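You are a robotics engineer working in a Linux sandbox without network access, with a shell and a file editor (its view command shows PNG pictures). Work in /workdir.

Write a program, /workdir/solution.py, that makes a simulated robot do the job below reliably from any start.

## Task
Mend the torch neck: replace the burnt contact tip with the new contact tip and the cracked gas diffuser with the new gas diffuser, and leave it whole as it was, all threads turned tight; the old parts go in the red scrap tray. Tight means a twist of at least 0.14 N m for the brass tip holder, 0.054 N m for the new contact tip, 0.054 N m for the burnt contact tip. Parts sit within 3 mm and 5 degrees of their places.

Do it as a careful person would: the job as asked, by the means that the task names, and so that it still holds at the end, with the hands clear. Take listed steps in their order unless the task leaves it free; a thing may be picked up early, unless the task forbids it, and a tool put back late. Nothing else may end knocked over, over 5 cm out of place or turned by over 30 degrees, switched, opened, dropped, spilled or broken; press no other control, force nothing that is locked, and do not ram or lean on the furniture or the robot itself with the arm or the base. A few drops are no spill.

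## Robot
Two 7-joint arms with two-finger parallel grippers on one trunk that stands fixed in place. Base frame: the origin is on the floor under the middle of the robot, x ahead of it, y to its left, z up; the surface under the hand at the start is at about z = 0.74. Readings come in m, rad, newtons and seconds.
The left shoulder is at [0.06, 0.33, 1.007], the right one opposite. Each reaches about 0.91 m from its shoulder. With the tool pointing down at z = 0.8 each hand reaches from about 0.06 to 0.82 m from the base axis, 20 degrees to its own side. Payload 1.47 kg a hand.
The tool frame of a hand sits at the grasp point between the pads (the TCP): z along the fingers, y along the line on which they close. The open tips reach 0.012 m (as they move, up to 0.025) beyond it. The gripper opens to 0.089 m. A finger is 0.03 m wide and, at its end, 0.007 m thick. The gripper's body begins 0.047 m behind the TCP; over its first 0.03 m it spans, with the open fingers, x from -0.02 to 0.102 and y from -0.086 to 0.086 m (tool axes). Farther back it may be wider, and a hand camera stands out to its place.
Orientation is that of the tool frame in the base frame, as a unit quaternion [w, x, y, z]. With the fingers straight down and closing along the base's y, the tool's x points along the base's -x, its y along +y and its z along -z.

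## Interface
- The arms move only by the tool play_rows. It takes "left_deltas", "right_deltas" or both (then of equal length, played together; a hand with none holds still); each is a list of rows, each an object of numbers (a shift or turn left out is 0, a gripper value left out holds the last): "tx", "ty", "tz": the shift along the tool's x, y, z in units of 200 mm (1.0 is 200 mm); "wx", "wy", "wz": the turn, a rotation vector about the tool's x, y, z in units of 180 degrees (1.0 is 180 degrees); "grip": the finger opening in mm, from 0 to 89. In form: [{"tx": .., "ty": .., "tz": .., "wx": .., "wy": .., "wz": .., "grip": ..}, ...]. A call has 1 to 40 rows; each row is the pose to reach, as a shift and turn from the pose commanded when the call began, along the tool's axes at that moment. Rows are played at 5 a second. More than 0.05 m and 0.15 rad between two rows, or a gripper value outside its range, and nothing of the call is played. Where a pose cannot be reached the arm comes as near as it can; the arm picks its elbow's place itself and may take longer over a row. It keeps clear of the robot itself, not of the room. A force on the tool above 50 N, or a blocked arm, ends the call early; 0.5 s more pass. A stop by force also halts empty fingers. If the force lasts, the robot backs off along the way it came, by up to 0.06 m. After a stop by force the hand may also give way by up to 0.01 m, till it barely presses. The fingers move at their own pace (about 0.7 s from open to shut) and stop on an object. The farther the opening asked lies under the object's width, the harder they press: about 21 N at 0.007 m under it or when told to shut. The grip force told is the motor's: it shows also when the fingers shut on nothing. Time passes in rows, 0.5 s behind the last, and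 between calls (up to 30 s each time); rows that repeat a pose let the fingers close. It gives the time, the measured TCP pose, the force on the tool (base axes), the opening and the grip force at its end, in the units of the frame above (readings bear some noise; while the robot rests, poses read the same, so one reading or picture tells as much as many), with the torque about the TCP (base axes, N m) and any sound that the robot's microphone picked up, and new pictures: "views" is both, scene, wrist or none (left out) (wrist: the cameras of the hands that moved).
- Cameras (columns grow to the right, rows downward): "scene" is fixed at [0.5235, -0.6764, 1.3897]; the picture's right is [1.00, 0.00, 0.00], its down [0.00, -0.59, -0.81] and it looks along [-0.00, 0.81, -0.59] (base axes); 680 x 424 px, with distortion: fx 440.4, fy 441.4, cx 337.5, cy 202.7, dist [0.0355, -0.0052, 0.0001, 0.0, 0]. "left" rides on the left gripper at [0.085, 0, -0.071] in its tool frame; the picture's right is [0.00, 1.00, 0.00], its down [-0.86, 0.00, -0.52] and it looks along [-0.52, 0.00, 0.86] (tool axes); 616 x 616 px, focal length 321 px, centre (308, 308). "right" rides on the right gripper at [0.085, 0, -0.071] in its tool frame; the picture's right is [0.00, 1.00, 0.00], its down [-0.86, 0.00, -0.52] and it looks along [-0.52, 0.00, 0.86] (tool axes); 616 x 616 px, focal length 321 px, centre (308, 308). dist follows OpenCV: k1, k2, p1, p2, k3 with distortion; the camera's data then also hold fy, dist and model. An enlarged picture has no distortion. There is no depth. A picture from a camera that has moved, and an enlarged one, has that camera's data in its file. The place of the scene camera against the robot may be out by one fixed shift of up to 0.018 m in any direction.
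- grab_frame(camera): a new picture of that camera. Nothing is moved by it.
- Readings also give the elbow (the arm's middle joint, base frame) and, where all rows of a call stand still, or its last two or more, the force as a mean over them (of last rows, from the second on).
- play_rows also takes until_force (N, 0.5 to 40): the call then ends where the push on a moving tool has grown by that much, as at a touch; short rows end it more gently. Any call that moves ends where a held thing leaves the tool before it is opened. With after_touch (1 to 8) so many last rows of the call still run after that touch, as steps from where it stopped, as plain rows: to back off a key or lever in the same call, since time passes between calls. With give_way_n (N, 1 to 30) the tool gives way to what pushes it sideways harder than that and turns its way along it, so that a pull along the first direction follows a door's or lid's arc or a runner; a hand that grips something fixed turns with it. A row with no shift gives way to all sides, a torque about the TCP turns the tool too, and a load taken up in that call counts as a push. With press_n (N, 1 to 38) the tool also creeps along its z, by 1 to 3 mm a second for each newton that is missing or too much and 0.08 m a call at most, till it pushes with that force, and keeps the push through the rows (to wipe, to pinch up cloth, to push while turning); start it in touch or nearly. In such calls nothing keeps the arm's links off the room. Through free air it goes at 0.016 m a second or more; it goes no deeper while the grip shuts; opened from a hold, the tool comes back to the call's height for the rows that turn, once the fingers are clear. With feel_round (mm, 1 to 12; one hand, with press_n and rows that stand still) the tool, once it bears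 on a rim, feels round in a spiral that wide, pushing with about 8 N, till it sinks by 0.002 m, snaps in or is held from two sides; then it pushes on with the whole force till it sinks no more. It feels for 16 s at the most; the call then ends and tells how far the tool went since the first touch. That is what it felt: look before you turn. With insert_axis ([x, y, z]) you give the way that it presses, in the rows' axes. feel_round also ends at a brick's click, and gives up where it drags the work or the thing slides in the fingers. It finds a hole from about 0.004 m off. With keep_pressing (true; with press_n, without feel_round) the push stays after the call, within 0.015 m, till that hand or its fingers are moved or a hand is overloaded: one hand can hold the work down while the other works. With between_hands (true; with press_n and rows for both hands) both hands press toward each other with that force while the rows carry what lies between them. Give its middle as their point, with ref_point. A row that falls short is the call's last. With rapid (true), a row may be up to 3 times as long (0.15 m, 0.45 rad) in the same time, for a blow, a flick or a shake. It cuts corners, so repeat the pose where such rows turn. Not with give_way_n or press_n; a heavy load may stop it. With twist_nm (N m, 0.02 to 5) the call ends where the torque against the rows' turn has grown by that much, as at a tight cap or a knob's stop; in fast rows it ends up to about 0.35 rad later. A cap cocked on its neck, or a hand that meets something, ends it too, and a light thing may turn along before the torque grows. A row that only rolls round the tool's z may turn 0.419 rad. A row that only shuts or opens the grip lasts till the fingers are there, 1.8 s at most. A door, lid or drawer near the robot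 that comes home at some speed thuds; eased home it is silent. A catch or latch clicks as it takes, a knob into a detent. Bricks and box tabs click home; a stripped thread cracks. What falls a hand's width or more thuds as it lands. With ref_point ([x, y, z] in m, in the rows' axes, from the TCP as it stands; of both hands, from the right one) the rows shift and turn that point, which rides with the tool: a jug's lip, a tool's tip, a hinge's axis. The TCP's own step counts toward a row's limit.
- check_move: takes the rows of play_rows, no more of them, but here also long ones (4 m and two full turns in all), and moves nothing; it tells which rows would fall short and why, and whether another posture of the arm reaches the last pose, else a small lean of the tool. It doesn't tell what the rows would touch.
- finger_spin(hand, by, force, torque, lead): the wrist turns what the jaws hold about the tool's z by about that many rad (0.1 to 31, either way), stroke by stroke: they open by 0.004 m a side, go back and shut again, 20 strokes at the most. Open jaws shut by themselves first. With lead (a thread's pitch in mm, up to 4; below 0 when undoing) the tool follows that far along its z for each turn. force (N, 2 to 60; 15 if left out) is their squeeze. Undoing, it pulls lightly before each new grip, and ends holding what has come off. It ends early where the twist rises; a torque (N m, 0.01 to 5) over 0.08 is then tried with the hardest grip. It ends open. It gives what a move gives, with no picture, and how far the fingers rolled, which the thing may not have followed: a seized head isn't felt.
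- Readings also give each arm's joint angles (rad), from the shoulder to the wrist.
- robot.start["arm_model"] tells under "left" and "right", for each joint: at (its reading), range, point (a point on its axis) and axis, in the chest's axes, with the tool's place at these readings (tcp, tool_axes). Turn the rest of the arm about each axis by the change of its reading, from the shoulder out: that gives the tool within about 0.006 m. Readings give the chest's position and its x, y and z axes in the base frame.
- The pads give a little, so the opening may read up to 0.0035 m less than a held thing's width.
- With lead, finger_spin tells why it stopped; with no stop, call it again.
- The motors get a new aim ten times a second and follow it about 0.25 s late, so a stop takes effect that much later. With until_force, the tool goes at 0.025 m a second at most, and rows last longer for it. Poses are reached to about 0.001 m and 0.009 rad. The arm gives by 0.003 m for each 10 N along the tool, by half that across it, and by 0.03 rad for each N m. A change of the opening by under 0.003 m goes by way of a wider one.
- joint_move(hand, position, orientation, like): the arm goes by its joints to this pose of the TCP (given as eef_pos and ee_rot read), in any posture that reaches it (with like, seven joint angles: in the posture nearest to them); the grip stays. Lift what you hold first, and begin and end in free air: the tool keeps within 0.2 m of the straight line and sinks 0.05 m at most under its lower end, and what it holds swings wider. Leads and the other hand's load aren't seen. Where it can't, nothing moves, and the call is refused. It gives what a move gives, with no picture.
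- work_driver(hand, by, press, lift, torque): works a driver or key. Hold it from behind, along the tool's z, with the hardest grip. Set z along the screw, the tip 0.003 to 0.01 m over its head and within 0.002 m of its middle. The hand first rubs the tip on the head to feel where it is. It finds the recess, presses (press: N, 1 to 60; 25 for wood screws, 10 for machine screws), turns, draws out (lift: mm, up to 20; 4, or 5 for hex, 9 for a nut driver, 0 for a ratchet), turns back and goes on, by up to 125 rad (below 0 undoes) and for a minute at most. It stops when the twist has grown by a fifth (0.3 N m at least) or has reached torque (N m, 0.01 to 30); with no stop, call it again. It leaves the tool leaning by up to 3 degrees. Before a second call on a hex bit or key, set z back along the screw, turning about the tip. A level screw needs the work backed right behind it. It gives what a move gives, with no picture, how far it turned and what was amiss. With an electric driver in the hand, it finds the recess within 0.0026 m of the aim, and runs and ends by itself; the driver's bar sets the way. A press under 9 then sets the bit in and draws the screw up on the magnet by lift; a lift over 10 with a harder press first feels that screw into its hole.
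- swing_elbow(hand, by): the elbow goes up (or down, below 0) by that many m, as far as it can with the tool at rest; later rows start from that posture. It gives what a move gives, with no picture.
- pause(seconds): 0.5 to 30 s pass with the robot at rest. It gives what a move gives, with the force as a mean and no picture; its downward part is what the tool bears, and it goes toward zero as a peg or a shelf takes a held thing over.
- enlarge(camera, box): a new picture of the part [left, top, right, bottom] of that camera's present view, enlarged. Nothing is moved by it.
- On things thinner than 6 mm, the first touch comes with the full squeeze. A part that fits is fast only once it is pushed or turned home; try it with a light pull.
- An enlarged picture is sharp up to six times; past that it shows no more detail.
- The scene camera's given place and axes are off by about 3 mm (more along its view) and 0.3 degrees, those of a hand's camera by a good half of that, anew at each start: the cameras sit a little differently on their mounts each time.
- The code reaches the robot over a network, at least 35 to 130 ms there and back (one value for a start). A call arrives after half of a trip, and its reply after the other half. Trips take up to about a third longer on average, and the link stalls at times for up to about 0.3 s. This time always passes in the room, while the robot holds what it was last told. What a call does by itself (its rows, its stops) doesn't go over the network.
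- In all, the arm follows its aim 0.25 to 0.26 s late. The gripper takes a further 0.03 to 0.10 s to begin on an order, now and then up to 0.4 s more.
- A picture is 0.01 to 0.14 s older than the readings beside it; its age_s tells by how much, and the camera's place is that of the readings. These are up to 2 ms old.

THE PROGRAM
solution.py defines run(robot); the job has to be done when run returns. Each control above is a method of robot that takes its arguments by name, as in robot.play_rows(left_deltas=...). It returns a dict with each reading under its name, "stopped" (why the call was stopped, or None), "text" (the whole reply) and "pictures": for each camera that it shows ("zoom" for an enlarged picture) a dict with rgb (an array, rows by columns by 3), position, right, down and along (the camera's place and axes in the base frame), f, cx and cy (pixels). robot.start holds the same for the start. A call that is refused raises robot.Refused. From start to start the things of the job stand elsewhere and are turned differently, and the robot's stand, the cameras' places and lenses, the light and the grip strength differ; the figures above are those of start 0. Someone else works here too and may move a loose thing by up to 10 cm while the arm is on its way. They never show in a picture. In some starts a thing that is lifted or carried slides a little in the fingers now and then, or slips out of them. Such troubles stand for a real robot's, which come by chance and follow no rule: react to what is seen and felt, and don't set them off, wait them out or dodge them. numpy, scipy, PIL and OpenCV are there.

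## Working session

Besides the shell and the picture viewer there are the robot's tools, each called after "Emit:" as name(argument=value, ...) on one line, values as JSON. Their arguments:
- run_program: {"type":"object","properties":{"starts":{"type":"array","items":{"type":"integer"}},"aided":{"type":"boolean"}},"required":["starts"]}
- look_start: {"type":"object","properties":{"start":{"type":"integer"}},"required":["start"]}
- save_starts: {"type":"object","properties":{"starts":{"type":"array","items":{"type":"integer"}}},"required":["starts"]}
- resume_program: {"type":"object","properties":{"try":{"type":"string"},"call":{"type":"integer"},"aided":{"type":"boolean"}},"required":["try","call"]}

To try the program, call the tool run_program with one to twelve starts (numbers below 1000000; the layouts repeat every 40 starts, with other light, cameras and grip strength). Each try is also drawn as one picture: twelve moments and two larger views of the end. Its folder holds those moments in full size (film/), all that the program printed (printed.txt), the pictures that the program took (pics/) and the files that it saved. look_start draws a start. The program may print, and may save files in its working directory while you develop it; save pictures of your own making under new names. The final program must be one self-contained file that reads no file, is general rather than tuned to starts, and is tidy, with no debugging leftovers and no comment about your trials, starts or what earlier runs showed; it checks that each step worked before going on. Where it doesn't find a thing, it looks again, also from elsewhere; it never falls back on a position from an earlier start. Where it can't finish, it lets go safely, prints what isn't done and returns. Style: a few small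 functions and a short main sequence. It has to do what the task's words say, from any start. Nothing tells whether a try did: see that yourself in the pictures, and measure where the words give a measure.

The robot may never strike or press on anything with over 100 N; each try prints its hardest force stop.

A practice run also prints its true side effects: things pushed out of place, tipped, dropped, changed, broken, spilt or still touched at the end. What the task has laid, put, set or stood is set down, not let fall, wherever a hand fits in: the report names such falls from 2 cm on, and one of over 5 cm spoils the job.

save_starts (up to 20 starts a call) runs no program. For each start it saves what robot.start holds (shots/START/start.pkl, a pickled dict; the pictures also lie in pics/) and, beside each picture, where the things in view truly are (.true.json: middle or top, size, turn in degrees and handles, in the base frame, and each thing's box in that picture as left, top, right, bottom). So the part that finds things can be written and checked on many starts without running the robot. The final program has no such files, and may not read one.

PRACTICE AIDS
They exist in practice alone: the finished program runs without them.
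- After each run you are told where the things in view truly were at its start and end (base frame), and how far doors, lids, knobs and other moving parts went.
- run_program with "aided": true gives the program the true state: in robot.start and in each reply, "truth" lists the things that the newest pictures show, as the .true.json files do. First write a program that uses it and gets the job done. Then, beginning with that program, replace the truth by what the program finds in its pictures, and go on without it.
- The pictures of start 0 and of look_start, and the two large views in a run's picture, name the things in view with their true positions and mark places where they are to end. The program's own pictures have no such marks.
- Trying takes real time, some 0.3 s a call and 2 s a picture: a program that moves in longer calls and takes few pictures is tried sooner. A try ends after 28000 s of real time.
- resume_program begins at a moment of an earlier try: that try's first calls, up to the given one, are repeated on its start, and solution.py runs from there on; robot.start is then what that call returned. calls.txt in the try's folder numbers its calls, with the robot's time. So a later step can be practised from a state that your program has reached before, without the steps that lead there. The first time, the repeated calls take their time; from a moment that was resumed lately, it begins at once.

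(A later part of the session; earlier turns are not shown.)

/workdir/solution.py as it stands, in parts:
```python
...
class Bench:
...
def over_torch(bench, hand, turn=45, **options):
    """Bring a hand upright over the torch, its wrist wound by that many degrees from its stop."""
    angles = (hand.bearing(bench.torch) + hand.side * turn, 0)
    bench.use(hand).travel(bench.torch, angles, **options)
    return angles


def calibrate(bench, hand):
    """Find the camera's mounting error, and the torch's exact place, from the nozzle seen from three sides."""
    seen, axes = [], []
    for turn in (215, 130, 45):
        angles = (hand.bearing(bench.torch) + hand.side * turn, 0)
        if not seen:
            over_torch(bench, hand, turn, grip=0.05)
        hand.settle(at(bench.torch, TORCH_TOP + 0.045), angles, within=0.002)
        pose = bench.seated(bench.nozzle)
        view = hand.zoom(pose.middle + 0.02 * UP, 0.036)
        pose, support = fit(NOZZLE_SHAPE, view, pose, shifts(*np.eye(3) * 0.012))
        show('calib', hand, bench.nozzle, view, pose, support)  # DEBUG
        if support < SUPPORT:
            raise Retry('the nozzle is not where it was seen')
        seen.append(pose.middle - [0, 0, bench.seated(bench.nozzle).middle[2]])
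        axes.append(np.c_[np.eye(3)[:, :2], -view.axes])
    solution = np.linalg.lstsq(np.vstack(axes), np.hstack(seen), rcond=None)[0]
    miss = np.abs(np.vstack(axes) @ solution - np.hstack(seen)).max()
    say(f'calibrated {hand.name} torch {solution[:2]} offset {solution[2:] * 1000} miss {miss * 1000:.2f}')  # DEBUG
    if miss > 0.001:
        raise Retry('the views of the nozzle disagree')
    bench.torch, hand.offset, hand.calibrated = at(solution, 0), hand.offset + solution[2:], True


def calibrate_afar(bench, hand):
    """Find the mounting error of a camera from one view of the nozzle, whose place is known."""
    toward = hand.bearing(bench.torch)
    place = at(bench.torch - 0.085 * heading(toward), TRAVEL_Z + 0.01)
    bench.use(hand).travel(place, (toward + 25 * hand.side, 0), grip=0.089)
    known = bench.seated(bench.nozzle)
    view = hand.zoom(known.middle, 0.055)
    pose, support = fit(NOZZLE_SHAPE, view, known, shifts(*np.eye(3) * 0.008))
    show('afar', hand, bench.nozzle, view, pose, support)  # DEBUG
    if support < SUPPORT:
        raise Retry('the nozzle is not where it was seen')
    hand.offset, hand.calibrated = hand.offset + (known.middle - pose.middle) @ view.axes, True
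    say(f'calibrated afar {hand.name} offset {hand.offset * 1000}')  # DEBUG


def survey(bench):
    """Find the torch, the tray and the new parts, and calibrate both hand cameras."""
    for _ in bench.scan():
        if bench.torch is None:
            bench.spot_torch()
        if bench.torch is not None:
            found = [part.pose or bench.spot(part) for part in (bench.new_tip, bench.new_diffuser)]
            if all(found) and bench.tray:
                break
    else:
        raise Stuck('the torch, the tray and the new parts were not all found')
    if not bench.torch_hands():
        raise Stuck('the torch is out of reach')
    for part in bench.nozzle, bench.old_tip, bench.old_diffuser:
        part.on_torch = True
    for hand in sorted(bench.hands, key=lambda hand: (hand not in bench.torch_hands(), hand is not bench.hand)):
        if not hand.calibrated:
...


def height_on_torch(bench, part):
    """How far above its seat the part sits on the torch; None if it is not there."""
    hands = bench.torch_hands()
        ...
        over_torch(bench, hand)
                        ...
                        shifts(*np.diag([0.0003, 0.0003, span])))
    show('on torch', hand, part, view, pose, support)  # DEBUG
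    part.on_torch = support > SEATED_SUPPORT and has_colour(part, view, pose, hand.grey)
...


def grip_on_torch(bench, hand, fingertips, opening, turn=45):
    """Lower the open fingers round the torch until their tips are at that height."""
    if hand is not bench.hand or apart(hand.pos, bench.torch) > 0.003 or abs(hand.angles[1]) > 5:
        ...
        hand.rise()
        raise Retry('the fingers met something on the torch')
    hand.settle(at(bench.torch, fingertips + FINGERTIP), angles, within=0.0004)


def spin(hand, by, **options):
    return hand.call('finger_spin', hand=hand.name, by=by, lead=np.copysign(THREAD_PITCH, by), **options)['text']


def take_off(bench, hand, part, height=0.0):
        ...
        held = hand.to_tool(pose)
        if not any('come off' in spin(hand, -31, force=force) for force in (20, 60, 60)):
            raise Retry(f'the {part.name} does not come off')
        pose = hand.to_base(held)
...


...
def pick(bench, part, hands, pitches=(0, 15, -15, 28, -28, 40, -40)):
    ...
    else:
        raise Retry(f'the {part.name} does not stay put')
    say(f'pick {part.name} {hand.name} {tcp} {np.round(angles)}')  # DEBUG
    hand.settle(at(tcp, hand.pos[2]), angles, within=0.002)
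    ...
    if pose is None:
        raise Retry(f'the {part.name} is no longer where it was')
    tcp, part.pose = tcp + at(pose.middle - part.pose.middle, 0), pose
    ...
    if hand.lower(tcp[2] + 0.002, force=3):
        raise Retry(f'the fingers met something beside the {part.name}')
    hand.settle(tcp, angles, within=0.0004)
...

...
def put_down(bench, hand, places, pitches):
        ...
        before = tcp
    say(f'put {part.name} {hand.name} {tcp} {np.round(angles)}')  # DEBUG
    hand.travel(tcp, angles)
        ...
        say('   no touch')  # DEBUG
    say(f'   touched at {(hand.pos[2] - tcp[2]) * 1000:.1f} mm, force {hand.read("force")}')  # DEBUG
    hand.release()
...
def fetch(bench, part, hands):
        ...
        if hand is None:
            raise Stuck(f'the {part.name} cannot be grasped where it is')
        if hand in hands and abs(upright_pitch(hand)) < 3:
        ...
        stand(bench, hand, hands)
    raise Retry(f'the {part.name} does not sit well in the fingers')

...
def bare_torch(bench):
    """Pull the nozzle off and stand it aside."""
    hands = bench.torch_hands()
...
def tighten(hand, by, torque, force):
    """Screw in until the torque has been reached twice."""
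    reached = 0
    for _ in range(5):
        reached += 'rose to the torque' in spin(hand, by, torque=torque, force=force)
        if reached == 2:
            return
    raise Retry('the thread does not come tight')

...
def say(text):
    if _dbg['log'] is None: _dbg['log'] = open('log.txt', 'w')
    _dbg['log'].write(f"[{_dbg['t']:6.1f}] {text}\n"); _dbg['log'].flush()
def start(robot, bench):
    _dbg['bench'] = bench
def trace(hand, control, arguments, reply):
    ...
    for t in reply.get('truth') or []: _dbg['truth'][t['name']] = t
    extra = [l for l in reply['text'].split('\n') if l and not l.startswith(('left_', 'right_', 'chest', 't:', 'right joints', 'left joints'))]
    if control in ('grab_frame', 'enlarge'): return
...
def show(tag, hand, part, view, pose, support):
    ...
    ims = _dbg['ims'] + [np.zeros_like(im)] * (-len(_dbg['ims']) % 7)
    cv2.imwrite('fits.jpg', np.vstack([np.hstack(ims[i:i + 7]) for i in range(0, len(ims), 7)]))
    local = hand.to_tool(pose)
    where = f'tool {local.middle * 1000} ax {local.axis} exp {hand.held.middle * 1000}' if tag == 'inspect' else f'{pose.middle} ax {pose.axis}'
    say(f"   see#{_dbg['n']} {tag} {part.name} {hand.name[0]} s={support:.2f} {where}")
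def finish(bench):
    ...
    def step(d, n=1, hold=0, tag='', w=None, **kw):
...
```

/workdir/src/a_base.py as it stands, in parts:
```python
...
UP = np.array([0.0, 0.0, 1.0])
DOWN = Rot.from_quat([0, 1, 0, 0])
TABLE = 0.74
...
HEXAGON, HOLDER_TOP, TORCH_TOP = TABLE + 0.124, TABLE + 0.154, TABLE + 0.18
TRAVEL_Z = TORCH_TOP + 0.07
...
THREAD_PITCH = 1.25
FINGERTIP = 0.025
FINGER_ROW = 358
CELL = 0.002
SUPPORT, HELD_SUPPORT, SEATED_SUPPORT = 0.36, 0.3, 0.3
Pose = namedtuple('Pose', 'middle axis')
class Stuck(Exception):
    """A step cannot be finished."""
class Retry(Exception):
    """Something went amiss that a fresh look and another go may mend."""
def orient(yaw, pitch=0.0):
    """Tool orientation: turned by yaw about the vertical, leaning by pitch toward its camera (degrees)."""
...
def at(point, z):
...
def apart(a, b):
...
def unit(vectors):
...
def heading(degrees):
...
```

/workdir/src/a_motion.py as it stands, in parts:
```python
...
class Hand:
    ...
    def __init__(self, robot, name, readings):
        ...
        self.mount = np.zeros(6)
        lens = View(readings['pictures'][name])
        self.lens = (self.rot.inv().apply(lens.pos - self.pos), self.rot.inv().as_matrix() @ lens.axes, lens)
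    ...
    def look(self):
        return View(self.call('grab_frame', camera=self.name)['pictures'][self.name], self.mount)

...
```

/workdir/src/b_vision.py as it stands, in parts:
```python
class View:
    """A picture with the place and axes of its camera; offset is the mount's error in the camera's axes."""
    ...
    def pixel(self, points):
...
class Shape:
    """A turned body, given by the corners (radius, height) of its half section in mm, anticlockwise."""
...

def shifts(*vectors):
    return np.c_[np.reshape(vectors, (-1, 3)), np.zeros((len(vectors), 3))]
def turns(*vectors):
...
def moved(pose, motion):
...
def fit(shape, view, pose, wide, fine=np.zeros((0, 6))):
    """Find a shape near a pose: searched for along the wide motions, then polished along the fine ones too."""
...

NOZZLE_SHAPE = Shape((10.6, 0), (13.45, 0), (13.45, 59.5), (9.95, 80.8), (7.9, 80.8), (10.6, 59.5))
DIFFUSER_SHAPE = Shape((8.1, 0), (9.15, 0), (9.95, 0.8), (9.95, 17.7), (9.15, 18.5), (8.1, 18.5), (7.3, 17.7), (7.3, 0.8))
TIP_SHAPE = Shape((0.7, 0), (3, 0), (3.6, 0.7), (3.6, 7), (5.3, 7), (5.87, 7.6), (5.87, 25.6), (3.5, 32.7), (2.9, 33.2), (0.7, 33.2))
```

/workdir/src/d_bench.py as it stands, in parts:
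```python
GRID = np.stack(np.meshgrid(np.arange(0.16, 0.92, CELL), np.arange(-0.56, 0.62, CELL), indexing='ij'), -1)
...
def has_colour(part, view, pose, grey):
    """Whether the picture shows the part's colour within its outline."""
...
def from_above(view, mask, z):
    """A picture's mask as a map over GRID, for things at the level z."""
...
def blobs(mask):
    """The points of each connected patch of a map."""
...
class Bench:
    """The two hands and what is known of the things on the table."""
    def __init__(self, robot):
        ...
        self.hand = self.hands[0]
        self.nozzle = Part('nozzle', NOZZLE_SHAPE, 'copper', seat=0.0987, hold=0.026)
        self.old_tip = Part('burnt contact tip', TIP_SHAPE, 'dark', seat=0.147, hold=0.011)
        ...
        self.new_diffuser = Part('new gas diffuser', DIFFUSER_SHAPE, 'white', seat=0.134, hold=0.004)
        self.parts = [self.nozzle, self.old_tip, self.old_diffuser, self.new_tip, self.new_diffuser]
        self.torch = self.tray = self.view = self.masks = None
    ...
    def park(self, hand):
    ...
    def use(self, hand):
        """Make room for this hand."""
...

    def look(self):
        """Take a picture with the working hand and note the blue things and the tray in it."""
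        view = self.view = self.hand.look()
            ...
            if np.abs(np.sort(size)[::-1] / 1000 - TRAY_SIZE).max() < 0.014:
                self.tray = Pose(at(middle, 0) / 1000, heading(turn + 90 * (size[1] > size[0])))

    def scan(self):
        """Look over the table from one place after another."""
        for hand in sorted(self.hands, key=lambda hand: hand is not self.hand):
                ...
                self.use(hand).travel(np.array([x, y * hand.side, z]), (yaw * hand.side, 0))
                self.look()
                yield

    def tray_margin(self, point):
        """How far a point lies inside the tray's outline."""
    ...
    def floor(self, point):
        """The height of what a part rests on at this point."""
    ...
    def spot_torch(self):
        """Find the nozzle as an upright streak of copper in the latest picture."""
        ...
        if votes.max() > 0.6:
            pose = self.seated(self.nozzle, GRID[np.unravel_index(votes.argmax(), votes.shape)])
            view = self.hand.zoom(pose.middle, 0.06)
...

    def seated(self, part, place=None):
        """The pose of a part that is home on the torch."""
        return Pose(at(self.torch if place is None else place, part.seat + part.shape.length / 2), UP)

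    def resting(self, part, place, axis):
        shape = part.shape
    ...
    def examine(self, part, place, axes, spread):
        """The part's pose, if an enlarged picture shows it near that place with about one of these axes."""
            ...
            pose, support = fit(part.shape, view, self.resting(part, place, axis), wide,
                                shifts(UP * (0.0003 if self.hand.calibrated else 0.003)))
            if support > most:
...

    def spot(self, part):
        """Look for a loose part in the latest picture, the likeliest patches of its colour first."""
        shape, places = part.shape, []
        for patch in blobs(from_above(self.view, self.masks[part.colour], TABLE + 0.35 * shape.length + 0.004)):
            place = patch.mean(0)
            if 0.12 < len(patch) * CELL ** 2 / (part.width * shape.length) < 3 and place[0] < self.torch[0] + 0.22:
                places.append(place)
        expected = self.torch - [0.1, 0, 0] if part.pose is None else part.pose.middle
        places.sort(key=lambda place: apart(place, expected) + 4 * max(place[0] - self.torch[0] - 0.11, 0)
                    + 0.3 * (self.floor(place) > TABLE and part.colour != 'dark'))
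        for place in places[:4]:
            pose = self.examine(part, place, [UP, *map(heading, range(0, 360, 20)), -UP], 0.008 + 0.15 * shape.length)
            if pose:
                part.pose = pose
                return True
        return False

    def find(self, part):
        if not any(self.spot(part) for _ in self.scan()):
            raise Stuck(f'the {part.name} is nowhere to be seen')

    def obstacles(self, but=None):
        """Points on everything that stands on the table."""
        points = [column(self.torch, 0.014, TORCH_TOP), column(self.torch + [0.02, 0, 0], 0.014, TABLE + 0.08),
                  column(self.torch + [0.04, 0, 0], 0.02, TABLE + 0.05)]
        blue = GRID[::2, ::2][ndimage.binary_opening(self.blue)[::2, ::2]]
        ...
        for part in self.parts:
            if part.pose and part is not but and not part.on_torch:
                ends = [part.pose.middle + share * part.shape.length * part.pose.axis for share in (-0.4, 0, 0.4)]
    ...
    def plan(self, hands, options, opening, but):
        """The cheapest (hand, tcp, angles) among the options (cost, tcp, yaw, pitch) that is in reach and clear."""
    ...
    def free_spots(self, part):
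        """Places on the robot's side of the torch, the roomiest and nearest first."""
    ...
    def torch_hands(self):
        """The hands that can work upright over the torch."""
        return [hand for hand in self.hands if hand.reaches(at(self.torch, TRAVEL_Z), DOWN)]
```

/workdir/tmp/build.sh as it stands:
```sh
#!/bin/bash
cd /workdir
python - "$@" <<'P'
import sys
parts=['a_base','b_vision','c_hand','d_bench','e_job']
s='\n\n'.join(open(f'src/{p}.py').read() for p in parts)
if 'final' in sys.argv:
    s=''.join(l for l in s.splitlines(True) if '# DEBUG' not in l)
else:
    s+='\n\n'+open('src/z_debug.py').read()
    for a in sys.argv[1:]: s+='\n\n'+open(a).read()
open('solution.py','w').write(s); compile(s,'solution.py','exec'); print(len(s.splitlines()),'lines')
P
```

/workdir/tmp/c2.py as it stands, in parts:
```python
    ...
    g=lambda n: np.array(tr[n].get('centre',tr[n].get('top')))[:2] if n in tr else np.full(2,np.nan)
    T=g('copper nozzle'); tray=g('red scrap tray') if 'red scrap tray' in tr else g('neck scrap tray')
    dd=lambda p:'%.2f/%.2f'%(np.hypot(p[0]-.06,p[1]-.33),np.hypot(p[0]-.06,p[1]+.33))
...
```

```bash
cd /workdir && rm -f src/a_motion.py && mkdir -p bak/v1 && cp src/*.py bak/v1/ && python - <<'P'
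import re
s=open('src/b_vision.py').read()
s=s[:s.index('NOZZLE_SHAPE =')]
s=s.replace('''def shifts(*vectors):''','''class Pinched:
    """A shape between the pads, which cover its edges where it is widest."""

    def __init__(self, shape, across):
        self.shape, self.across = shape, across

    def edges(self, pose, eye):
        points, ways = self.shape.edges(pose, eye)
        free = np.abs((points - pose.middle) @ self.across) < self.shape.radius - 0.0007
        return points[free], ways[free]


def shifts(*vectors):''')
s+='''NOZZLE_SHAPE = Shape((10.6, 0), (13.45, 0), (13.45, 59.5), (9.95, 80.8), (7.9, 80.8), (10.6, 59.5))
DIFFUSER_SHAPE = Shape((8.1, 0), (9.3, 0), (10, 0.7), (10, 17.6), (9.3, 18.3), (8.1, 18.3), (7.2, 17.4), (7.2, 0.9))
TIP_SHAPE = Shape((0.6, 0), (3.2, 0), (3.9, 1.2), (3.9, 6.8), (5.3, 6.8), (5.9, 7.4), (5.9, 25.4), (3.6, 32.4),
                  (2.9, 33.1), (0.6, 33.1))
'''
open('src/b_vision.py','w').write(s)
P
cat > src/c_hand.py <<'E'
class Part:
    """A loose part. Heights: seat, of its foot on the torch over the table; hold, of the fingertips over its
    foot when it is taken standing; waist, of the point over its foot where it is pinched when it lies."""

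    def __init__(self, name, shape, colour, seat, hold, waist):
        self.name, self.shape, self.colour = name, shape, colour
        self.seat, self.hold, self.waist, self.width = TABLE + seat, hold, waist, 2 * shape.radius
        self.pose, self.last_seen, self.on_torch = None, None, False


class Hand:
    """One arm with its gripper and camera."""

    def __init__(self, robot, name, readings):
        self.robot, self.name, self.readings = robot, name, readings
        self.side = 1 if name == 'left' else -1
        self.shoulder = np.array(readings['chest position']) + readings['arm_model'][name]['point'][0]
        first = View(readings['pictures'][name])
        self.lens = (self.rot.inv().apply(first.pos - self.pos), self.rot.inv().as_matrix() @ first.axes, first)
        self.offset, self.grey, self.torch = np.zeros(3), None, None
        self.load, self.held = None, None

    def call(self, control, **arguments):
        try:
            reply = getattr(self.robot, control)(**arguments)
        except self.robot.Refused as refusal:
            raise Retry(f'the robot refused a move: {refusal}')
        self.readings.update(reply)
        trace(self, control, arguments, reply)  # DEBUG
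        return reply

    def read(self, what):
        return np.array(self.readings[f'{self.name}_{what}'])

    @property
    def pos(self):
        return self.read('eef_pos')

    @property
    def rot(self):
        return Rot.from_quat(np.roll(self.read('ee_rot'), -1))

    @property
    def width(self):
        return float(self.read('gripper_width'))

    def bearing(self, point):
        return np.degrees(np.arctan2(point[1] - self.shoulder[1], point[0] - self.shoulder[0]))

    @property
    def angles(self):
        """Yaw, counted through the wrist's whole range, and pitch."""
        _, across, along = self.rot.as_matrix().T
        yaw = np.degrees(np.arctan2(-across[0], across[1]))
        wound = self.bearing(self.pos) + self.side * (np.degrees(self.read('joint angles')[6]) + 180)
        return np.array([yaw + 360 * np.round((wound - yaw) / 360), np.degrees(np.arctan2(along @ heading(yaw), -along[2]))])

    def wind(self, yaw, point):
        """The same yaw within the wrist's range at that point, or None in the wrist's dead sector."""
        turn = self.side * (yaw - self.bearing(point)) % 360
        return self.bearing(point) + self.side * turn if 24 < turn < 325 else None

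    def reaches(self, pos, rot):
        along = rot.apply(UP)
        wrist = pos - 0.247 * along - self.shoulder
        depth = wrist @ along
        stretch = np.hypot(depth, np.linalg.norm(wrist - depth * along) - 0.076)
        return 0.22 < stretch < 0.636 and wrist[0] > 0.1 and wrist[1] * self.side > -0.52

    def holds(self, part):
        return -0.0045 < self.width - part.width < 0.003

    def rest(self):
        """Wait till the arm and the fingers are still, and make sure that the load is still there."""
        self.call('pause', seconds=0.5)
        if self.load and not self.holds(self.load):
            part, self.load = self.load, None
            part.last_seen, part.on_torch = self.pos, apart(self.pos, self.torch) < 0.05
            raise Retry(f'the {part.name} slipped out of the fingers')

    def play(self, poses, grip=None, **options):
        """Play poses given in the base frame as rows; returns why they stopped, or None."""
        back, rows = self.rot.inv(), []
        for pos, rot in poses:
            steps = np.r_[back.apply(pos - self.pos) / 0.2, (back * rot).as_rotvec() / np.pi]
            rows.append(dict(zip(('tx', 'ty', 'tz', 'wx', 'wy', 'wz'), steps.tolist())))
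            if grip is not None:
                rows[-1]['grip'] = round(grip * 1000, 1)
        stopped = self.call('play_rows', **{f'{self.name}_deltas': rows}, **options)['stopped']
        if self.load and (stopped or not self.holds(self.load)):
            self.rest()
        return stopped

    def glide(self, pos, angles=None, step=0.04, **options):
        """Go along a straight line, step m a row; returns why it stopped early, or None."""
        while True:
            here, now = self.pos, self.angles
            turn = np.zeros(2) if angles is None else angles - now
            count = int(max(np.linalg.norm(pos - here) / step, np.abs(turn).sum() / 7.5)) + 1
            shares = np.arange(1, min(count, 22) + 1) / count
            poses = [(here + s * (pos - here), self.rot if angles is None else orient(*(now + s * turn))) for s in shares]
            stopped = self.play(poses, **options)
            progress = np.linalg.norm(self.pos - here) / step + np.abs(self.angles - now).sum() / 7.5
            if stopped or count <= 22 or progress < 8:
                return stopped

    def move(self, pos, angles, **options):
        """Go to a pose through free air."""
        for _ in range(3):
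            self.glide(pos, angles, **options)
            if np.linalg.norm(pos - self.pos) < 0.003 and (self.rot.inv() * orient(*angles)).magnitude() < 0.025:
                return
        raise Retry(f'the {self.name} hand did not get where it was sent')

    def settle(self, pos, angles, **options):
        """Go to a pose, then close in on it by small nudges, as the joints move in steps."""
        self.move(pos, angles, **options)
        for _ in range(6):
            self.rest()
            if np.linalg.norm((pos - self.pos) * [1, 1, 0.4]) < 0.0004:
                break
            self.glide(self.pos + 0.6 * (pos - self.pos))

    def clear_height(self):
        """The height at which the hand and its load pass over the torch."""
        hang = 0 if self.load is None else self.load.shape.length / 2 + self.held.middle[2]
        return max(TRAVEL_Z, TORCH_TOP + 0.012 + hang)

    def rise(self):
        if self.pos[2] < self.clear_height() - 0.005:
            self.glide(at(self.pos, self.clear_height()), step=0.025)

    def travel(self, pos, angles, **options):
        """Rise and cross above everything on the table, to end over pos."""
        self.rise()
        self.move(at(pos, max(pos[2], self.clear_height())), angles, **options)

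    def lower(self, z, force=4, step=0.005):
        """Go straight down to z, or only until something is touched; tells whether something was."""
        return bool(self.glide(at(self.pos, z), step=step, until_force=force))

    def grip(self, width):
        self.play([(self.pos, self.rot)], grip=width)

    def seize(self, part, pose):
        """Shut the fingers on a part that has this pose; they centre it between them."""
        self.grip(0)
        if not self.holds(part):
            self.grip(part.width + 0.014)
            raise Retry(f'the fingers missed the {part.name}')
        middle, axis = self.to_tool(pose)
        self.load, self.held = part, Pose(middle * [1, 0, 1], unit(axis * [1, 0, 1]))
        part.pose, part.on_torch = None, False

    def release(self):
        part, self.load = self.load, None
        part.pose = None if part.on_torch else self.to_base(self.held)
        self.grip(self.width + 0.012)

    def to_tool(self, pose):
        return Pose(self.rot.inv().apply(pose.middle - self.pos), self.rot.inv().apply(pose.axis))

    def to_base(self, pose):
        return Pose(self.pos + self.rot.apply(pose.middle), self.rot.apply(pose.axis))

    def upright_pitch(self):
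        """The pitch at which the load stands upright."""
        x, _, z = self.held.axis
        return np.degrees(np.arctan2(-x, -z))

    def look(self):
        self.rest()
        view = View(self.call('grab_frame', camera=self.name)['pictures'][self.name], self.offset)
        if self.grey is None:
            self.grey = np.median(view.rgb[100:FINGER_ROW].reshape(-1, 3), axis=0)
        return view

    def zoom(self, point, radius):
        """An enlarged picture of the ball of that radius round a point."""
        self.rest()
        place, axes, lens = self.lens
        local = (self.rot.inv().apply(point - self.pos) - place) @ axes - self.offset
        half = int(np.clip(lens.f * radius / local[2], 52, 300))
        u, v = np.clip(lens.centre + lens.f * local[:2] / local[2], half, len(lens.rgb) - half).astype(int).tolist()
        reply = self.call('enlarge', camera=self.name, box=[u - half, v - half, u + half, v + half])
        return View(reply['pictures']['zoom'], self.offset)

    def inspect(self):
        """Look at the load; if it has slid in the fingers, note how it sits now and return True."""
        view = self.zoom(self.to_base(self.held).middle, 0.55 * self.load.shape.length + 0.016)
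        x, y, z = self.rot.as_matrix().T
        shape, pose = Pinched(self.load.shape, y), self.to_base(self.held)
        _, unmoved = fit(shape, view, pose, shifts(*np.eye(3) * 0.0006))
        wide = np.vstack([shifts(0.004 * x, 0.012 * z, 0.0005 * y), turns(0.25 * y)])
        found, support = fit(shape, view, pose, wide)
        show('inspect', self, self.load, view, found, support, unmoved)  # DEBUG
        slid = support > max(unmoved + 0.12, HELD_SUPPORT)
        if slid:
            self.held = self.to_tool(found)
        return slid
E
python - <<'P'
s=open('/workdir/src/d_bench.py').read()
a=s.index("        self.nozzle = Part(");b=s.index("        self.parts = [")
s=s[:a]+'''        self.nozzle = Part('nozzle', NOZZLE_SHAPE, 'copper', seat=0.0987, hold=0.026, waist=0.04)
        self.old_tip = Part('burnt contact tip', TIP_SHAPE, 'dark', seat=0.147, hold=0.011, waist=0.02)
        self.new_tip = Part('new contact tip', TIP_SHAPE, 'copper', seat=0.147, hold=0.011, waist=0.02)
        self.old_diffuser = Part('cracked gas diffuser', DIFFUSER_SHAPE, 'dark', seat=0.134, hold=0.004, waist=0.018)
        self.new_diffuser = Part('new gas diffuser', DIFFUSER_SHAPE, 'white', seat=0.134, hold=0.004, waist=0.018)
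'''+s[b:]
s=s.replace('''    def look(self):
        """Take a picture with the working hand and note the blue things and the tray in it."""''','''    def look(self):
        """Take a picture with the working hand and note the blue things in it; tells whether it shows the tray."""''')
s=s.replace('''heading(turn + 90 * (size[1] > size[0])))
''','''heading(turn + 90 * (size[1] > size[0])))
                return True
        return False
''')
s=s.replace('''                self.look()
                yield
''','''                yield self.look()
''')
s=s.replace("0.0003 if self.hand.calibrated else 0.003","0.003 if self.hand.torch is None else 0.0003")
s=s.replace('''    def seated(self, part, place=None):
        """The pose of a part that is home on the torch."""
        return Pose(at(self.torch if place is None else place, part.seat + part.shape.length / 2), UP)

''','')
s=s.replace("pose = self.seated(self.nozzle, GRID[","pose = self.nozzle.seated(GRID[")
a=s.index("    def spot(self, part):");b=s.index("    def obstacles(")
s=s[:a]+'''    def spot(self, part):
        """Look for a loose part where it was, then at the likeliest patches of its colour in the latest picture."""
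        shape, places = part.shape, []
        if part.pose:
            part.last_seen = part.pose.middle
            part.pose = self.examine(part, part.last_seen, [part.pose.axis], 0.008)
        for patch in blobs(from_above(self.view, self.masks[part.colour], TABLE + 0.35 * shape.length + 0.004)):
            place = patch.mean(0)
            if 0.12 < len(patch) * CELL ** 2 / (part.width * shape.length) < 3 and place[0] < self.torch[0] + 0.22:
                places.append(place)
        expected = self.torch - [0.1, 0, 0] if part.last_seen is None else part.last_seen
        places.sort(key=lambda place: apart(place, expected) + 4 * max(place[0] - self.torch[0] - 0.11, 0)
                    + 0.3 * (self.floor(place) > TABLE and part.colour != 'dark'))
        for place in places[:4]:
            part.pose = part.pose or self.examine(part, place, [UP, *map(heading, range(0, 360, 20)), -UP],
                                                  0.008 + 0.15 * shape.length)
        return part.pose is not None

    def find(self, part):
        """Look for a loose part from where the hand is, then from all over the table."""
        self.look()
        if not (self.spot(part) or any(self.spot(part) for _ in self.scan())):
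            raise Retry(f'the {part.name} is nowhere to be seen')

'''+s[b:]
s=s.replace("if part.pose and part is not but and not part.on_torch:","if part.pose and part is not but:")
s=s.replace('''        return [hand for hand in self.hands if hand.reaches(at(self.torch, TRAVEL_Z), DOWN)]''','''        hands = [hand for hand in self.hands if hand.reaches(at(self.torch, TRAVEL_Z), DOWN)]
        return sorted(hands, key=lambda hand: hand is not self.hand)''')
s=s.replace('"""The hands that can work upright over the torch."""','"""The hands that can work upright over the torch, the working one first."""')
open('/workdir/src/d_bench.py','w').write(s)
s=open('/workdir/src/c_hand.py').read()
s=s.replace('''        self.pose, self.last_seen, self.on_torch = None, None, False
''','''        self.pose, self.last_seen, self.on_torch = None, None, False

    def seated(self, torch, height=0.0):
        """Its pose on a torch at that place, so far above its seat."""
        return Pose(at(torch, self.seat + height + self.shape.length / 2), UP)
''')
open('/workdir/src/c_hand.py','w').write(s)
P
cat > src/e_job.py <<'E'
def over_torch(bench, hand, turn=45, **options):
    """Bring a hand upright over the torch, its wrist wound by that many degrees from its stop."""
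    angles = (hand.bearing(bench.torch) + hand.side * turn, 0)
    if hand is not bench.hand or apart(hand.pos, bench.torch) > 0.005 or abs(hand.angles[1]) > 3:
        bench.use(hand).travel(bench.torch, angles)
    hand.glide(at(hand.pos, max(hand.pos[2], TORCH_TOP + 0.04)), step=0.01)
    hand.move(at(bench.torch, TORCH_TOP + 0.045), angles, **options)
    return angles


def nozzle_miss(bench, hand, aim, radius):
    """How far from its expected place the hand's camera sees the nozzle on the torch, and the camera's axes."""
    expected = bench.nozzle.seated(bench.torch)
    view = hand.zoom(expected.middle + aim * UP, radius)
    pose, support = fit(NOZZLE_SHAPE, view, expected, shifts(*np.eye(3) * 0.012))
    show('calib', hand, bench.nozzle, view, pose, support)  # DEBUG
    if support < SUPPORT:
        raise Retry('the nozzle is not where it was seen')
    return pose.middle - expected.middle, view.axes


def calibrate(bench, hand):
    """Find the camera's mounting error, and the torch's exact place, from the nozzle seen from three sides."""
    misses, effects = [], []
    for turn in (215, 130, 45):
        over_torch(bench, hand, turn, grip=0.05)
        miss, axes = nozzle_miss(bench, hand, 0.02, 0.036)
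        misses.extend(miss)
        effects.extend(np.c_[np.eye(3)[:, :2], -axes])
    errors = np.linalg.lstsq(effects, misses, rcond=None)[0]
    say(f'calibrated {hand.name} torch {bench.torch[:2] + errors[:2]} offset {errors[2:] * 1000} miss {np.abs(effects @ errors - misses).max() * 1000:.2f}')  # DEBUG
    if np.abs(effects @ errors - misses).max() > 0.001:
        raise Retry('the views of the nozzle disagree')
    bench.torch = hand.torch = bench.torch + at(errors, 0)
    hand.offset = errors[2:]


def calibrate_afar(bench, hand):
    """Find the camera's mounting error from one view of the nozzle, whose place is known."""
    toward = hand.bearing(bench.torch)
    place = at(bench.torch - 0.085 * heading(toward), TRAVEL_Z + 0.01)
    bench.use(hand).travel(place, (toward + 25 * hand.side, 0), grip=0.089)
    miss, axes = nozzle_miss(bench, hand, 0, 0.055)
    hand.offset, hand.torch = -miss @ axes, bench.torch
    say(f'calibrated afar {hand.name} offset {hand.offset * 1000}')  # DEBUG


def survey(bench):
    """Find the torch, the tray and the new parts, and calibrate both hand cameras."""
    for _ in bench.scan():
        if bench.torch is None:
            bench.spot_torch()
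        if bench.torch is not None:
            found = [part.pose or bench.spot(part) for part in (bench.new_tip, bench.new_diffuser)]
            if all(found) and bench.tray:
                break
    else:
        raise Retry('the torch, the tray and the new parts were not all found')
    near = bench.torch_hands()
    if not near:
        raise Stuck('the torch is out of reach')
    for hand in near + bench.hands:
        if hand.torch is None:
            (calibrate if hand in near else calibrate_afar)(bench, hand)
    for part in bench.nozzle, bench.old_tip, bench.old_diffuser:
        part.on_torch = True


def height_on_torch(bench, hand, part):
    """How far above its seat the part sits on the torch; None if it is not there."""
    over_torch(bench, hand, grip=0.05)
    span = 0.12 * part.shape.length + 0.006
    home = part.seated(hand.torch)
    view = hand.zoom(home.middle + 0.008 * UP, 0.4 * part.shape.length + 0.02)
    pose, support = fit(part.shape, view, part.seated(hand.torch, 0.8 * span), shifts(*np.diag([0.0003, 0.0003, span])))
    show('on torch', hand, part, view, pose, support)  # DEBUG
    part.on_torch = support > SEATED_SUPPORT and has_colour(part, view, pose, hand.grey)
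    say(f'   height {part.name} {(pose.middle[2] - home.middle[2]) * 1000:.1f} {part.on_torch}')  # DEBUG
    return pose.middle[2] - home.middle[2] if part.on_torch else None


def reach_round_torch(bench, hand, fingertips, opening, turn=45):
    """Lower the open fingers round the torch until their tips are at that height."""
    angles = over_torch(bench, hand, turn, grip=opening)
    if hand.lower(fingertips + FINGERTIP, force=6):
        raise Retry('the fingers met something on the torch')
    hand.settle(at(hand.torch, fingertips + FINGERTIP), angles)


def spin(hand, by, **options):
    return hand.call('finger_spin', hand=hand.name, by=by, lead=np.copysign(THREAD_PITCH, by), **options)['text']


def take_off(bench, hand, part):
    """Take a part off the torch, if it is there: a tip unscrews, the others pull off."""
    height = height_on_torch(bench, hand, part)
    if height is None:
        return
    reach_round_torch(bench, hand, part.seat + height + part.hold, part.width + 0.014)
    held = hand.to_tool(part.seated(hand.torch, height))
    if part.shape is TIP_SHAPE and height < 0.005:
        if not any('come off' in spin(hand, -31, force=force) for force in (20, 60, 60)):
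            raise Retry(f'the {part.name} does not come off')
    hand.seize(part, hand.to_base(held))
    hand.glide(hand.pos + 0.022 * UP, step=0.003)
    hand.inspect()
    hand.rise()


def grasps(bench, part, pitches):
    """Ways (cost, tcp, yaw, pitch) to pinch a resting part with the lowest corner of the fingers."""
    (middle, axis), shape, options = part.pose, part.shape, []
    if lies(part.pose):
        gap, depth, middle = 0.0015, shape.radius - 0.0015, middle + (part.waist - shape.length / 2) * axis
        yaws = np.degrees(np.arctan2(axis[1], axis[0])) + np.array([0, 180])
    else:
        gap, depth, yaws = part.hold, 0.4 * (shape.length - part.hold), range(0, 360, 15)
    for yaw, pitch in product(yaws, pitches):
        cos, sin, _ = np.abs(heading(pitch))
        inward = min(depth / max(2 * sin, 1e-6), 0.015)
        pinch = orient(yaw, pitch).apply([np.sign(pitch) * (0.015 - inward), 0, FINGERTIP - (depth - inward * sin) / cos])
        options.append((abs(pitch) / 12, at(middle, bench.floor(middle) + gap + depth) - pinch, yaw, pitch))
    return options


def choose_grasp(bench, part, hands, upright):
    """The best way to take a part: fit for the torch if it can be, else so that it can be turned or moved."""
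    if lies(part.pose):
        righting = [way for way in grasps(bench, part, [-58]) if heading(way[2]) @ part.pose.axis > 0]
        choices = [(bench.hands, righting)] * upright
    else:
        choices = [(hands, grasps(bench, part, [0] if part.pose.axis[2] > 0 or not upright else [32, -58]))]
    for some, options in choices + [(bench.hands, grasps(bench, part, [0, 15, -15, 28, -28, -40]))]:
        way = bench.plan(some, options, part.width + 0.014, part)
        if way:
            return way
    raise Stuck(f'the {part.name} cannot be grasped where it is')


def pick(bench, part, hands, upright):
    """Take a loose part from the table, looking again from above it and on the way down."""
    if part.pose is None:
        bench.find(part)
    for looks in range(5):
        hand, tcp, angles = choose_grasp(bench, part, hands, upright)
        if looks and hand is bench.hand and apart(hand.pos, tcp) < 0.012 and np.abs(hand.angles - angles).max() < 20:
            break
        bench.use(hand).travel(tcp, angles, grip=part.width + 0.014)
        bench.find(part)
    else:
        raise Retry(f'the {part.name} does not stay put')
    say(f'pick {part.name} {hand.name} {tcp} {np.round(angles)}')  # DEBUG
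    top = part.width if lies(part.pose) else part.shape.length - part.hold
    hand.travel(tcp, angles, grip=part.width + 0.014)
    hand.move(tcp + (top + 0.015) * UP, angles, step=0.025)
    pose = bench.examine(part, part.pose.middle, [part.pose.axis], 0.005)
    if pose is None:
        raise Retry(f'the {part.name} is no longer where it was')
    tcp, part.pose = tcp + at(pose.middle - part.pose.middle, 0), pose
    hand.move(tcp + (top + 0.006) * UP, angles)
    if hand.lower(tcp[2] + 0.003, force=3):
        raise Retry(f'the fingers met something beside the {part.name}')
    hand.settle(tcp, angles)
    hand.seize(part, pose)
    hand.glide(hand.pos + 0.03 * UP, step=0.01)
    hand.rise()


def placings(bench, hand, place, pitches):
    """Ways (cost, tcp, yaw, pitch) to bring the load to rest at a place."""
    shape, options = hand.load.shape, []
    for yaw, pitch in product(range(0, 360, 15), pitches):
        rot = orient(yaw, pitch)
        axis = rot.apply(hand.held.axis)
        height = shape.length / 2 * abs(axis[2]) + shape.radius * np.hypot(*axis[:2])
        handy = axis @ heading(hand.bearing(place) + 40 * hand.side)
        options.append((abs(pitch) / 12 + 3 * handy, at(place, bench.floor(place) + height) - rot.apply(hand.held.middle), yaw, pitch))
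    return options


def put_down(bench, places, pitches):
    """Set the load down at the first of the places in reach; looks from above first. Tells whether it did."""
    hand, before = bench.hand, None
    part = hand.load
    for _ in range(4):
        ways = (bench.plan([hand], placings(bench, hand, place, pitches()), part.width + 0.012, part) for place in places())
        way = next(filter(None, ways), None)
        if way is None:
            return False
        _, tcp, angles = way
        if before is not None and apart(tcp, before) < 0.02:
            break
        hand.travel(tcp, angles)
        hand.inspect()
        bench.look()
        before = tcp
    say(f'put {part.name} {hand.name} {tcp} {np.round(angles)}')  # DEBUG
    hand.travel(tcp, angles)
    hand.glide(tcp + 0.03 * UP, angles, step=0.025)
    if not hand.lower(tcp[2] + 0.005):
        hand.lower(tcp[2] - 0.012, force=2, step=0.001)
    say(f'   touched at {(hand.pos[2] - tcp[2]) * 1000:.1f} mm, force {hand.read("force")}')  # DEBUG
    hand.release()
    hand.glide(hand.pos + (part.shape.length - part.hold + 0.005) * UP, step=0.008)
    hand.rise()
    return True


def set_aside(bench, takers):
    """Set the load down, standing if it can be, on a free spot that one of the takers reaches."""
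    hand = bench.hand

    def places():
        return [spot for spot in bench.free_spots(hand.load)
                if any(taker.reaches(at(spot, TRAVEL_Z + 0.02), DOWN) for taker in takers)]

    def pitches():
        quarters = (hand.upright_pitch() + np.array([0, 90, -90, 180]) + 180) % 360 - 180
        return [pitch for pitch in quarters if -62 < pitch < 38][:1]

    if not put_down(bench, places, pitches):
        raise Stuck(f'there is no room to set the {hand.load.name} down')


def fetch(bench, part):
    """Get a part upright into a hand that reaches the torch, setting it down on the way as often as it takes."""
    for _ in range(6):
        if bench.hand.load is None:
            pick(bench, part, bench.torch_hands(), upright=True)
        hand = bench.hand
        if hand in bench.torch_hands() and abs(hand.upright_pitch()) < 3:
            hand.travel(bench.torch, (hand.bearing(bench.torch) + hand.side * 45, 0))
            if not hand.inspect():
                return hand
        set_aside(bench, bench.torch_hands())
    raise Retry(f'the {part.name} does not sit well in the fingers')


def tray_places(bench, part):
    """Places in the tray, starting from one end of it for the tip and from the other for the diffuser."""
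    along = bench.tray.axis * np.sign(bench.tray.axis[1]) * (1 if part is bench.old_tip else -1)
    places = [bench.tray.middle + a * along + b * np.cross(UP, along) for a in (0.022, 0, -0.022) for b in (0, 0.012, -0.012)]
    others = [other.pose.middle for other in bench.parts if other.pose and other is not part]
    return [place for place in places if all(apart(place, other) > 0.028 for other in others)]


def scrap(bench, part):
    """Take an old part off the torch and see it into the tray."""
    if part.on_torch:
        take_off(bench, min(bench.torch_hands(), key=lambda hand: apart(hand.shoulder, bench.tray.middle)), part)
    for _ in range(4):
        if bench.hand.load is None:
            bench.find(part)
            if bench.tray_margin(part.pose.middle) > 0.005:
                return
            pick(bench, part, [min(bench.hands, key=lambda hand: apart(hand.shoulder, bench.tray.middle))], upright=False)
        if not put_down(bench, lambda: tray_places(bench, part), lambda: (0, 15, -15, 30, -30)):
            set_aside(bench, [hand for hand in bench.hands if hand is not bench.hand])
    raise Retry(f'the {part.name} is not in the tray')


def remove_nozzle(bench):
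    """Pull the nozzle off and stand it aside."""
    if bench.nozzle.on_torch:
        take_off(bench, bench.torch_hands()[0], bench.nozzle)
    if bench.hand.load:
        set_aside(bench, bench.torch_hands())
    bench.find(bench.nozzle)


def tighten(hand, by, torque, force):
    """Screw in until the torque has been reached twice."""
    reached = 0
    for _ in range(5):
        reached += 'rose to the torque' in spin(hand, by, torque=torque, force=force)
        if reached == 2:
            return
    raise Retry('the thread does not come tight')


def tighten_holder(bench):
    hand = bench.torch_hands()[0]
    flats = 120 - hand.side * hand.bearing(bench.torch) % 60
    reach_round_torch(bench, hand, HEXAGON + 0.0015, 0.032, turn=flats)
    tighten(hand, 3, torque=0.2, force=30)


def insert(bench, part, entry, depth):
    """Fetch a part and bring its foot down the torch's axis past the level entry, by depth at least."""
    hand = fetch(bench, part)
    angles = (hand.angles[0], hand.upright_pitch())
    home = part.seated(hand.torch).middle - orient(*angles).apply(hand.held.middle)
    start = home + (entry - part.seat) * UP
    hand.settle(start + 0.005 * UP, angles, step=0.02)
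    hand.lower(home[2] - 0.001, force=3, step=0.0015)
    say(f'   insert {part.name}: in by {(start - hand.pos) * 1000} force {hand.read("force")}')  # DEBUG
    if hand.pos[2] > start[2] - depth:
        hand.play([(hand.pos, hand.rot)] * 2, press_n=8, feel_round=3)
        say(f'   felt round: in by {(start - hand.pos) * 1000} force {hand.read("force")}')  # DEBUG
    if hand.pos[2] > start[2] - depth:
        hand.rise()
        set_aside(bench, bench.torch_hands())
        raise Retry(f'the {part.name} did not go in')
    part.on_torch = True
    return hand


def is_home(bench, part):
    height = height_on_torch(bench, bench.torch_hands()[0], part) if part.on_torch else None
    return height is not None and abs(height) < 0.0012


def fit_diffuser(bench):
    part = bench.new_diffuser
    if part.on_torch:
        take_off(bench, bench.torch_hands()[0], part)
    insert(bench, part, HOLDER_TOP, 0.012).release()
    if not is_home(bench, part):
        raise Retry(f'the {part.name} is not home')


def fit_tip(bench):
    part = bench.new_tip
    if part.on_torch:
        take_off(bench, bench.torch_hands()[0], part)
    hand = insert(bench, part, HOLDER_TOP, 0.001)
    hand.load = None
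    tighten(hand, 31, torque=0.078, force=20)
    if not is_home(bench, part):
        raise Retry(f'the {part.name} is not home')


def fit_nozzle(bench):
    part = bench.nozzle
    if part.on_torch:
        take_off(bench, bench.torch_hands()[0], part)
    hand = insert(bench, part, TORCH_TOP, 0.06)
    hand.play([(hand.pos, hand.rot)] * 5, press_n=15)
    hand.release()
    if not is_home(bench, part):
        raise Retry(f'the {part.name} is not home')


def attempt(bench, step, *parts):
    """Do a step, and do it again when something goes amiss."""
    for _ in range(5):
        try:
            return step(bench, *parts)
        except Retry as trouble:
            last = trouble
            say(f'RETRY {step.__name__}: {trouble}')  # DEBUG
    raise Stuck(last)


def withdraw(bench):
    """Set down what is held, and take both hands clear."""
    if bench.hand.load:
        set_aside(bench, bench.hands)
    for hand in sorted(bench.hands, key=lambda hand: hand is not bench.hand):
        bench.park(hand)


def run(robot):
    bench = Bench(robot)
    start(robot, bench)  # DEBUG
    steps = [('finding the things', survey), ('taking the nozzle off', remove_nozzle),
             ('scrapping the burnt tip', scrap, bench.old_tip), ('scrapping the cracked diffuser', scrap, bench.old_diffuser),
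             ('tightening the holder', tighten_holder), ('fitting the new diffuser', fit_diffuser),
             ('fitting the new tip', fit_tip), ('putting the nozzle back', fit_nozzle)]
    try:
        while steps:
            say(f'== {steps[0][0]}')  # DEBUG
            attempt(bench, *steps[0][1:])
            steps.pop(0)
    except Stuck as trouble:
        say(f'STUCK {trouble}')  # DEBUG
        print(f'Stopped, as {trouble}. Not done: {", ".join(step[0] for step in steps)}.')
    try:
        attempt(bench, withdraw)
    except Stuck as trouble:
        print(f'The hands are not clear, as {trouble}.')
    finish(bench)  # DEBUG
E
cat >> src/a_base.py <<'E'


def lies(pose):
    return abs(pose.axis[2]) < 0.5
E
cat > src/z_debug.py <<'E'
import pickle
np.set_printoptions(precision=4, suppress=True, linewidth=200)
_dbg = dict(n=0, t=0, log=None, ims=[], truth={}, events=[], pic=None)
def say(text):
    if _dbg['log'] is None: _dbg['log'] = open('log.txt', 'w')
    _dbg['log'].write(f"[{_dbg['t']:6.1f}] {text}\n"); _dbg['log'].flush()
    if text.startswith(('RETRY', 'STUCK', 'SLID')): _dbg['events'].append(f"{_dbg['t']:.0f} {text}")
def start(robot, bench):
    _dbg['bench'] = bench
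def trace(hand, control, arguments, reply):
    _dbg['t'] = reply.get('t', _dbg['t']); _dbg['n'] += 1
    if control in ('grab_frame', 'enlarge'):
        _dbg['truth'] = {t['name']: t for t in reply.get('truth') or []}
        _dbg['pic'] = list(reply['pictures'].values())[0]
        return
    extra = [l for l in reply['text'].split('\n') if l and not l.startswith(('left_', 'right_', 'chest', 't:', 'right joints', 'left joints'))]
    rows = arguments.get(hand.name + '_deltas')
    opts = {k: v for k, v in arguments.items() if not k.endswith('deltas') and k not in ('hand', 'seconds')}
    if rows and 'grip' in rows[-1]: opts['grip'] = rows[-1]['grip']
    say(f"      .{_dbg['n']} {hand.name[0]} {control[:6]} {len(rows or [])} {opts or ''} p{hand.pos} a{hand.angles.round(1)} w{hand.width*1000:.1f}/{hand.read('gripper_force')} F{hand.read('force')} Tz{hand.read('torque')[2]} j{hand.read('joint angles').round(1)} {'!! ' + str(extra) if (extra and control != 'pause') or reply['stopped'] or 'heard' in reply['text'] else ''}")
def show(tag, hand, part, view, pose, support, unmoved=None):
    im = np.clip(view.rgb[:, :, ::-1] * 1.4, 0, 255).astype(np.uint8).copy()
    for p in view.pixel(part.shape.edges(pose, view.pos)[0]):
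        if np.all(np.abs(p) < 3000): cv2.circle(im, (int(p[0] * 16), int(p[1] * 16)), 22, (0, 255, 0), -1, cv2.LINE_AA, 4)
    im = cv2.resize(im, (220, 220), interpolation=cv2.INTER_AREA)
    cv2.putText(im, f"{_dbg['t']:.0f} {tag[:7]} {part.name[:9]} {support:.2f}", (2, 14), 0, 0.42, (0, 255, 255), 1)
    _dbg['ims'].append(im)
    ims = _dbg['ims'] + [np.zeros_like(im)] * (-len(_dbg['ims']) % 8)
    cv2.imwrite('fits.jpg', np.vstack([np.hstack(ims[i:i + 8]) for i in range(0, len(ims), 8)]))
    local = hand.to_tool(pose)
    true = _dbg['truth'].get('copper nozzle' if part.name == 'nozzle' else part.name)
    if tag == 'inspect':
        where = f'u={unmoved:.2f} tool {(local.middle * 1000).round(1)} ax {local.axis.round(3)} exp {(hand.held.middle * 1000).round(1)}'
        if true: where += f" TRUE {(hand.rot.inv().apply(np.array(true['centre']) - hand.pos) * 1000).round(1)} tilt {true['tilt']}"
        if support > max(unmoved + 0.12, HELD_SUPPORT): say(f'SLID {part.name} by {((local.middle - hand.held.middle) * 1000).round(1)} {np.degrees(local.axis[0] - hand.held.axis[0]):.1f} deg')
    else:
        where = f'{pose.middle} ax {pose.axis.round(2)}' + (f" TRUE {true['centre']} tilt {true['tilt']}" if true else '')
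    say(f"   see#{_dbg['n']} {tag} {part.name} {hand.name[0]} s={support:.2f} {where}")
    meta = dict(tag=tag, n=_dbg['n'], part=part.name, offset=hand.offset, pos=hand.pos, quat=hand.rot.as_quat(), held=tuple(hand.held) if hand.held else None, pose=tuple(pose), true=true, grey=hand.grey, support=support,
                cam={k: v for k, v in _dbg['pic'].items() if k != 'rgb'})
    _dbg.setdefault('meta', []).append(meta)
    pickle.dump(_dbg['meta'], open('meta.pkl', 'wb'))
def finish(bench):
    print('t', _dbg['t'], 'calls', _dbg['n'])
    for e in _dbg['events'][:12]: print(e[:110])
E
tmp/build.sh; ls runs/013_start0/pics | head; python -m pyflakes solution.py 2>&1 | head
```

```text
1112 lines
000_left.json
000_left.png
000_right.json
000_right.png
000_scene.json
000_scene.png
003_right.json
003_right.png
004_zoom.json
004_zoom.png
python3.13: No module named pyflakes
```

Emit:
run_program(starts=[0,1], aided=true)

```text
start 0: the program crashed; ended at 55 s after 43 calls; force stops 0; side effects: none; picture: runs/016_start0/film.png
truly, at the start (base frame, m): new gas diffuser middle [0.503, 0.086, 0.749], turned 62.0 degrees; new contact tip middle [0.532, 0.311, 0.756], turned -14.0 degrees; copper nozzle middle [0.595, 0.0, 0.879], turned -90.0 degrees; burnt contact tip middle [0.595, 0.0, 0.904], turned -90.0 degrees; neck scrap tray top [0.532, -0.197, 0.744], turned -63.0 degrees
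truly, at the end (base frame, m): new gas diffuser middle [0.503, 0.086, 0.749], turned 62.0 degrees; new contact tip middle [0.532, 0.311, 0.756], turned -14.0 degrees; copper nozzle middle [0.595, 0.0, 0.879], turned -90.0 degrees; burnt contact tip middle [0.595, 0.0, 0.904], turned -90.0 degrees; neck scrap tray top [0.532, -0.197, 0.744], turned -63.0 degrees; red scrap tray middle [0.532, -0.197, 0.752], turned -63.0 degrees; leaflet middle [0.869, 0.013, 0.873], turned -78.0 degrees
Traceback (most recent call last):
  File "solution.py", line 1056, in run
    attempt(bench, *steps[0][1:])
    ~~~~~~~^^^^^^^^^^^^^^^^^^^^^^
  File "solution.py", line 1031, in attempt
    return step(bench, *parts)
  File "solution.py", line 948, in remove_nozzle
    take_off(bench, bench.torch_hands()[0], bench.nozzle)
    ~~~~~~~~^^^^^^^^^^^^^^^^^^^^^^^^^^^^^^^^^^^^^^^^^^^^^
  File "solution.py", line 779, in take_off
    height = height_on_torch(bench, hand, part)
  File "solution.py", line 760, in height_on_torch
    part.on_torch = support > SEATED_SUPPORT and has_colour(part, view, pose, hand.grey)
                                                 ~~~~~~~~~~^^^^^^^^^^^^^^^^^^^^^^^^^^^^^
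  File "solution.py", line 472, in has_colour
    r, g, b = np.percentile(view.rgb[inside] / grey, 65, axis=0) if inside.any() else np.zeros(3)
                            ~~~~~~~~~~~~~~~~~^~~~~~
TypeError: unsupported operand type(s) for /: 'int' and 'NoneType'

start 1: the program crashed; ended at 54 s after 43 calls; force stops 0; side effects: none; picture: runs/016_start1/film.png
truly, at the start (base frame, m): new gas diffuser middle [0.478, 0.24, 0.749], turned 164.0 degrees; new contact tip middle [0.464, 0.095, 0.756], turned 133.0 degrees; copper nozzle middle [0.545, 0.05, 0.879], turned -90.0 degrees; burnt contact tip middle [0.545, 0.05, 0.904], turned -90.0 degrees; neck scrap tray top [0.564, -0.133, 0.744], turned -121.0 degrees
truly, at the end (base frame, m): new gas diffuser middle [0.478, 0.24, 0.749], turned 164.0 degrees; new contact tip middle [0.464, 0.095, 0.756], turned 133.0 degrees; copper nozzle middle [0.545, 0.05, 0.879], turned -90.0 degrees; burnt contact tip middle [0.545, 0.05, 0.904], turned -90.0 degrees; neck scrap tray top [0.564, -0.133, 0.744], turned -121.0 degrees; leaflet middle [0.779, 0.125, 0.873], turned -83.0 degrees; red scrap tray middle [0.564, -0.133, 0.752], turned -121.0 degrees
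Traceback (most recent call last):
  File "solution.py", line 1056, in run
    attempt(bench, *steps[0][1:])
    ~~~~~~~^^^^^^^^^^^^^^^^^^^^^^
  File "solution.py", line 1031, in attempt
    return step(bench, *parts)
  File "solution.py", line 948, in remove_nozzle
    take_off(bench, bench.torch_hands()[0], bench.nozzle)
    ~~~~~~~~^^^^^^^^^^^^^^^^^^^^^^^^^^^^^^^^^^^^^^^^^^^^^
  File "solution.py", line 779, in take_off
    height = height_on_torch(bench, hand, part)
  File "solution.py", line 760, in height_on_torch
    part.on_torch = support > SEATED_SUPPORT and has_colour(part, view, pose, hand.grey)
                                                 ~~~~~~~~~~^^^^^^^^^^^^^^^^^^^^^^^^^^^^^
  File "solution.py", line 472, in has_colour
    r, g, b = np.percentile(view.rgb[inside] / grey, 65, axis=0) if inside.any() else np.zeros(3)
                            ~~~~~~~~~~~~~~~~~^~~~~~
TypeError: unsupported operand type(s) for /: 'int' and 'NoneType'
```

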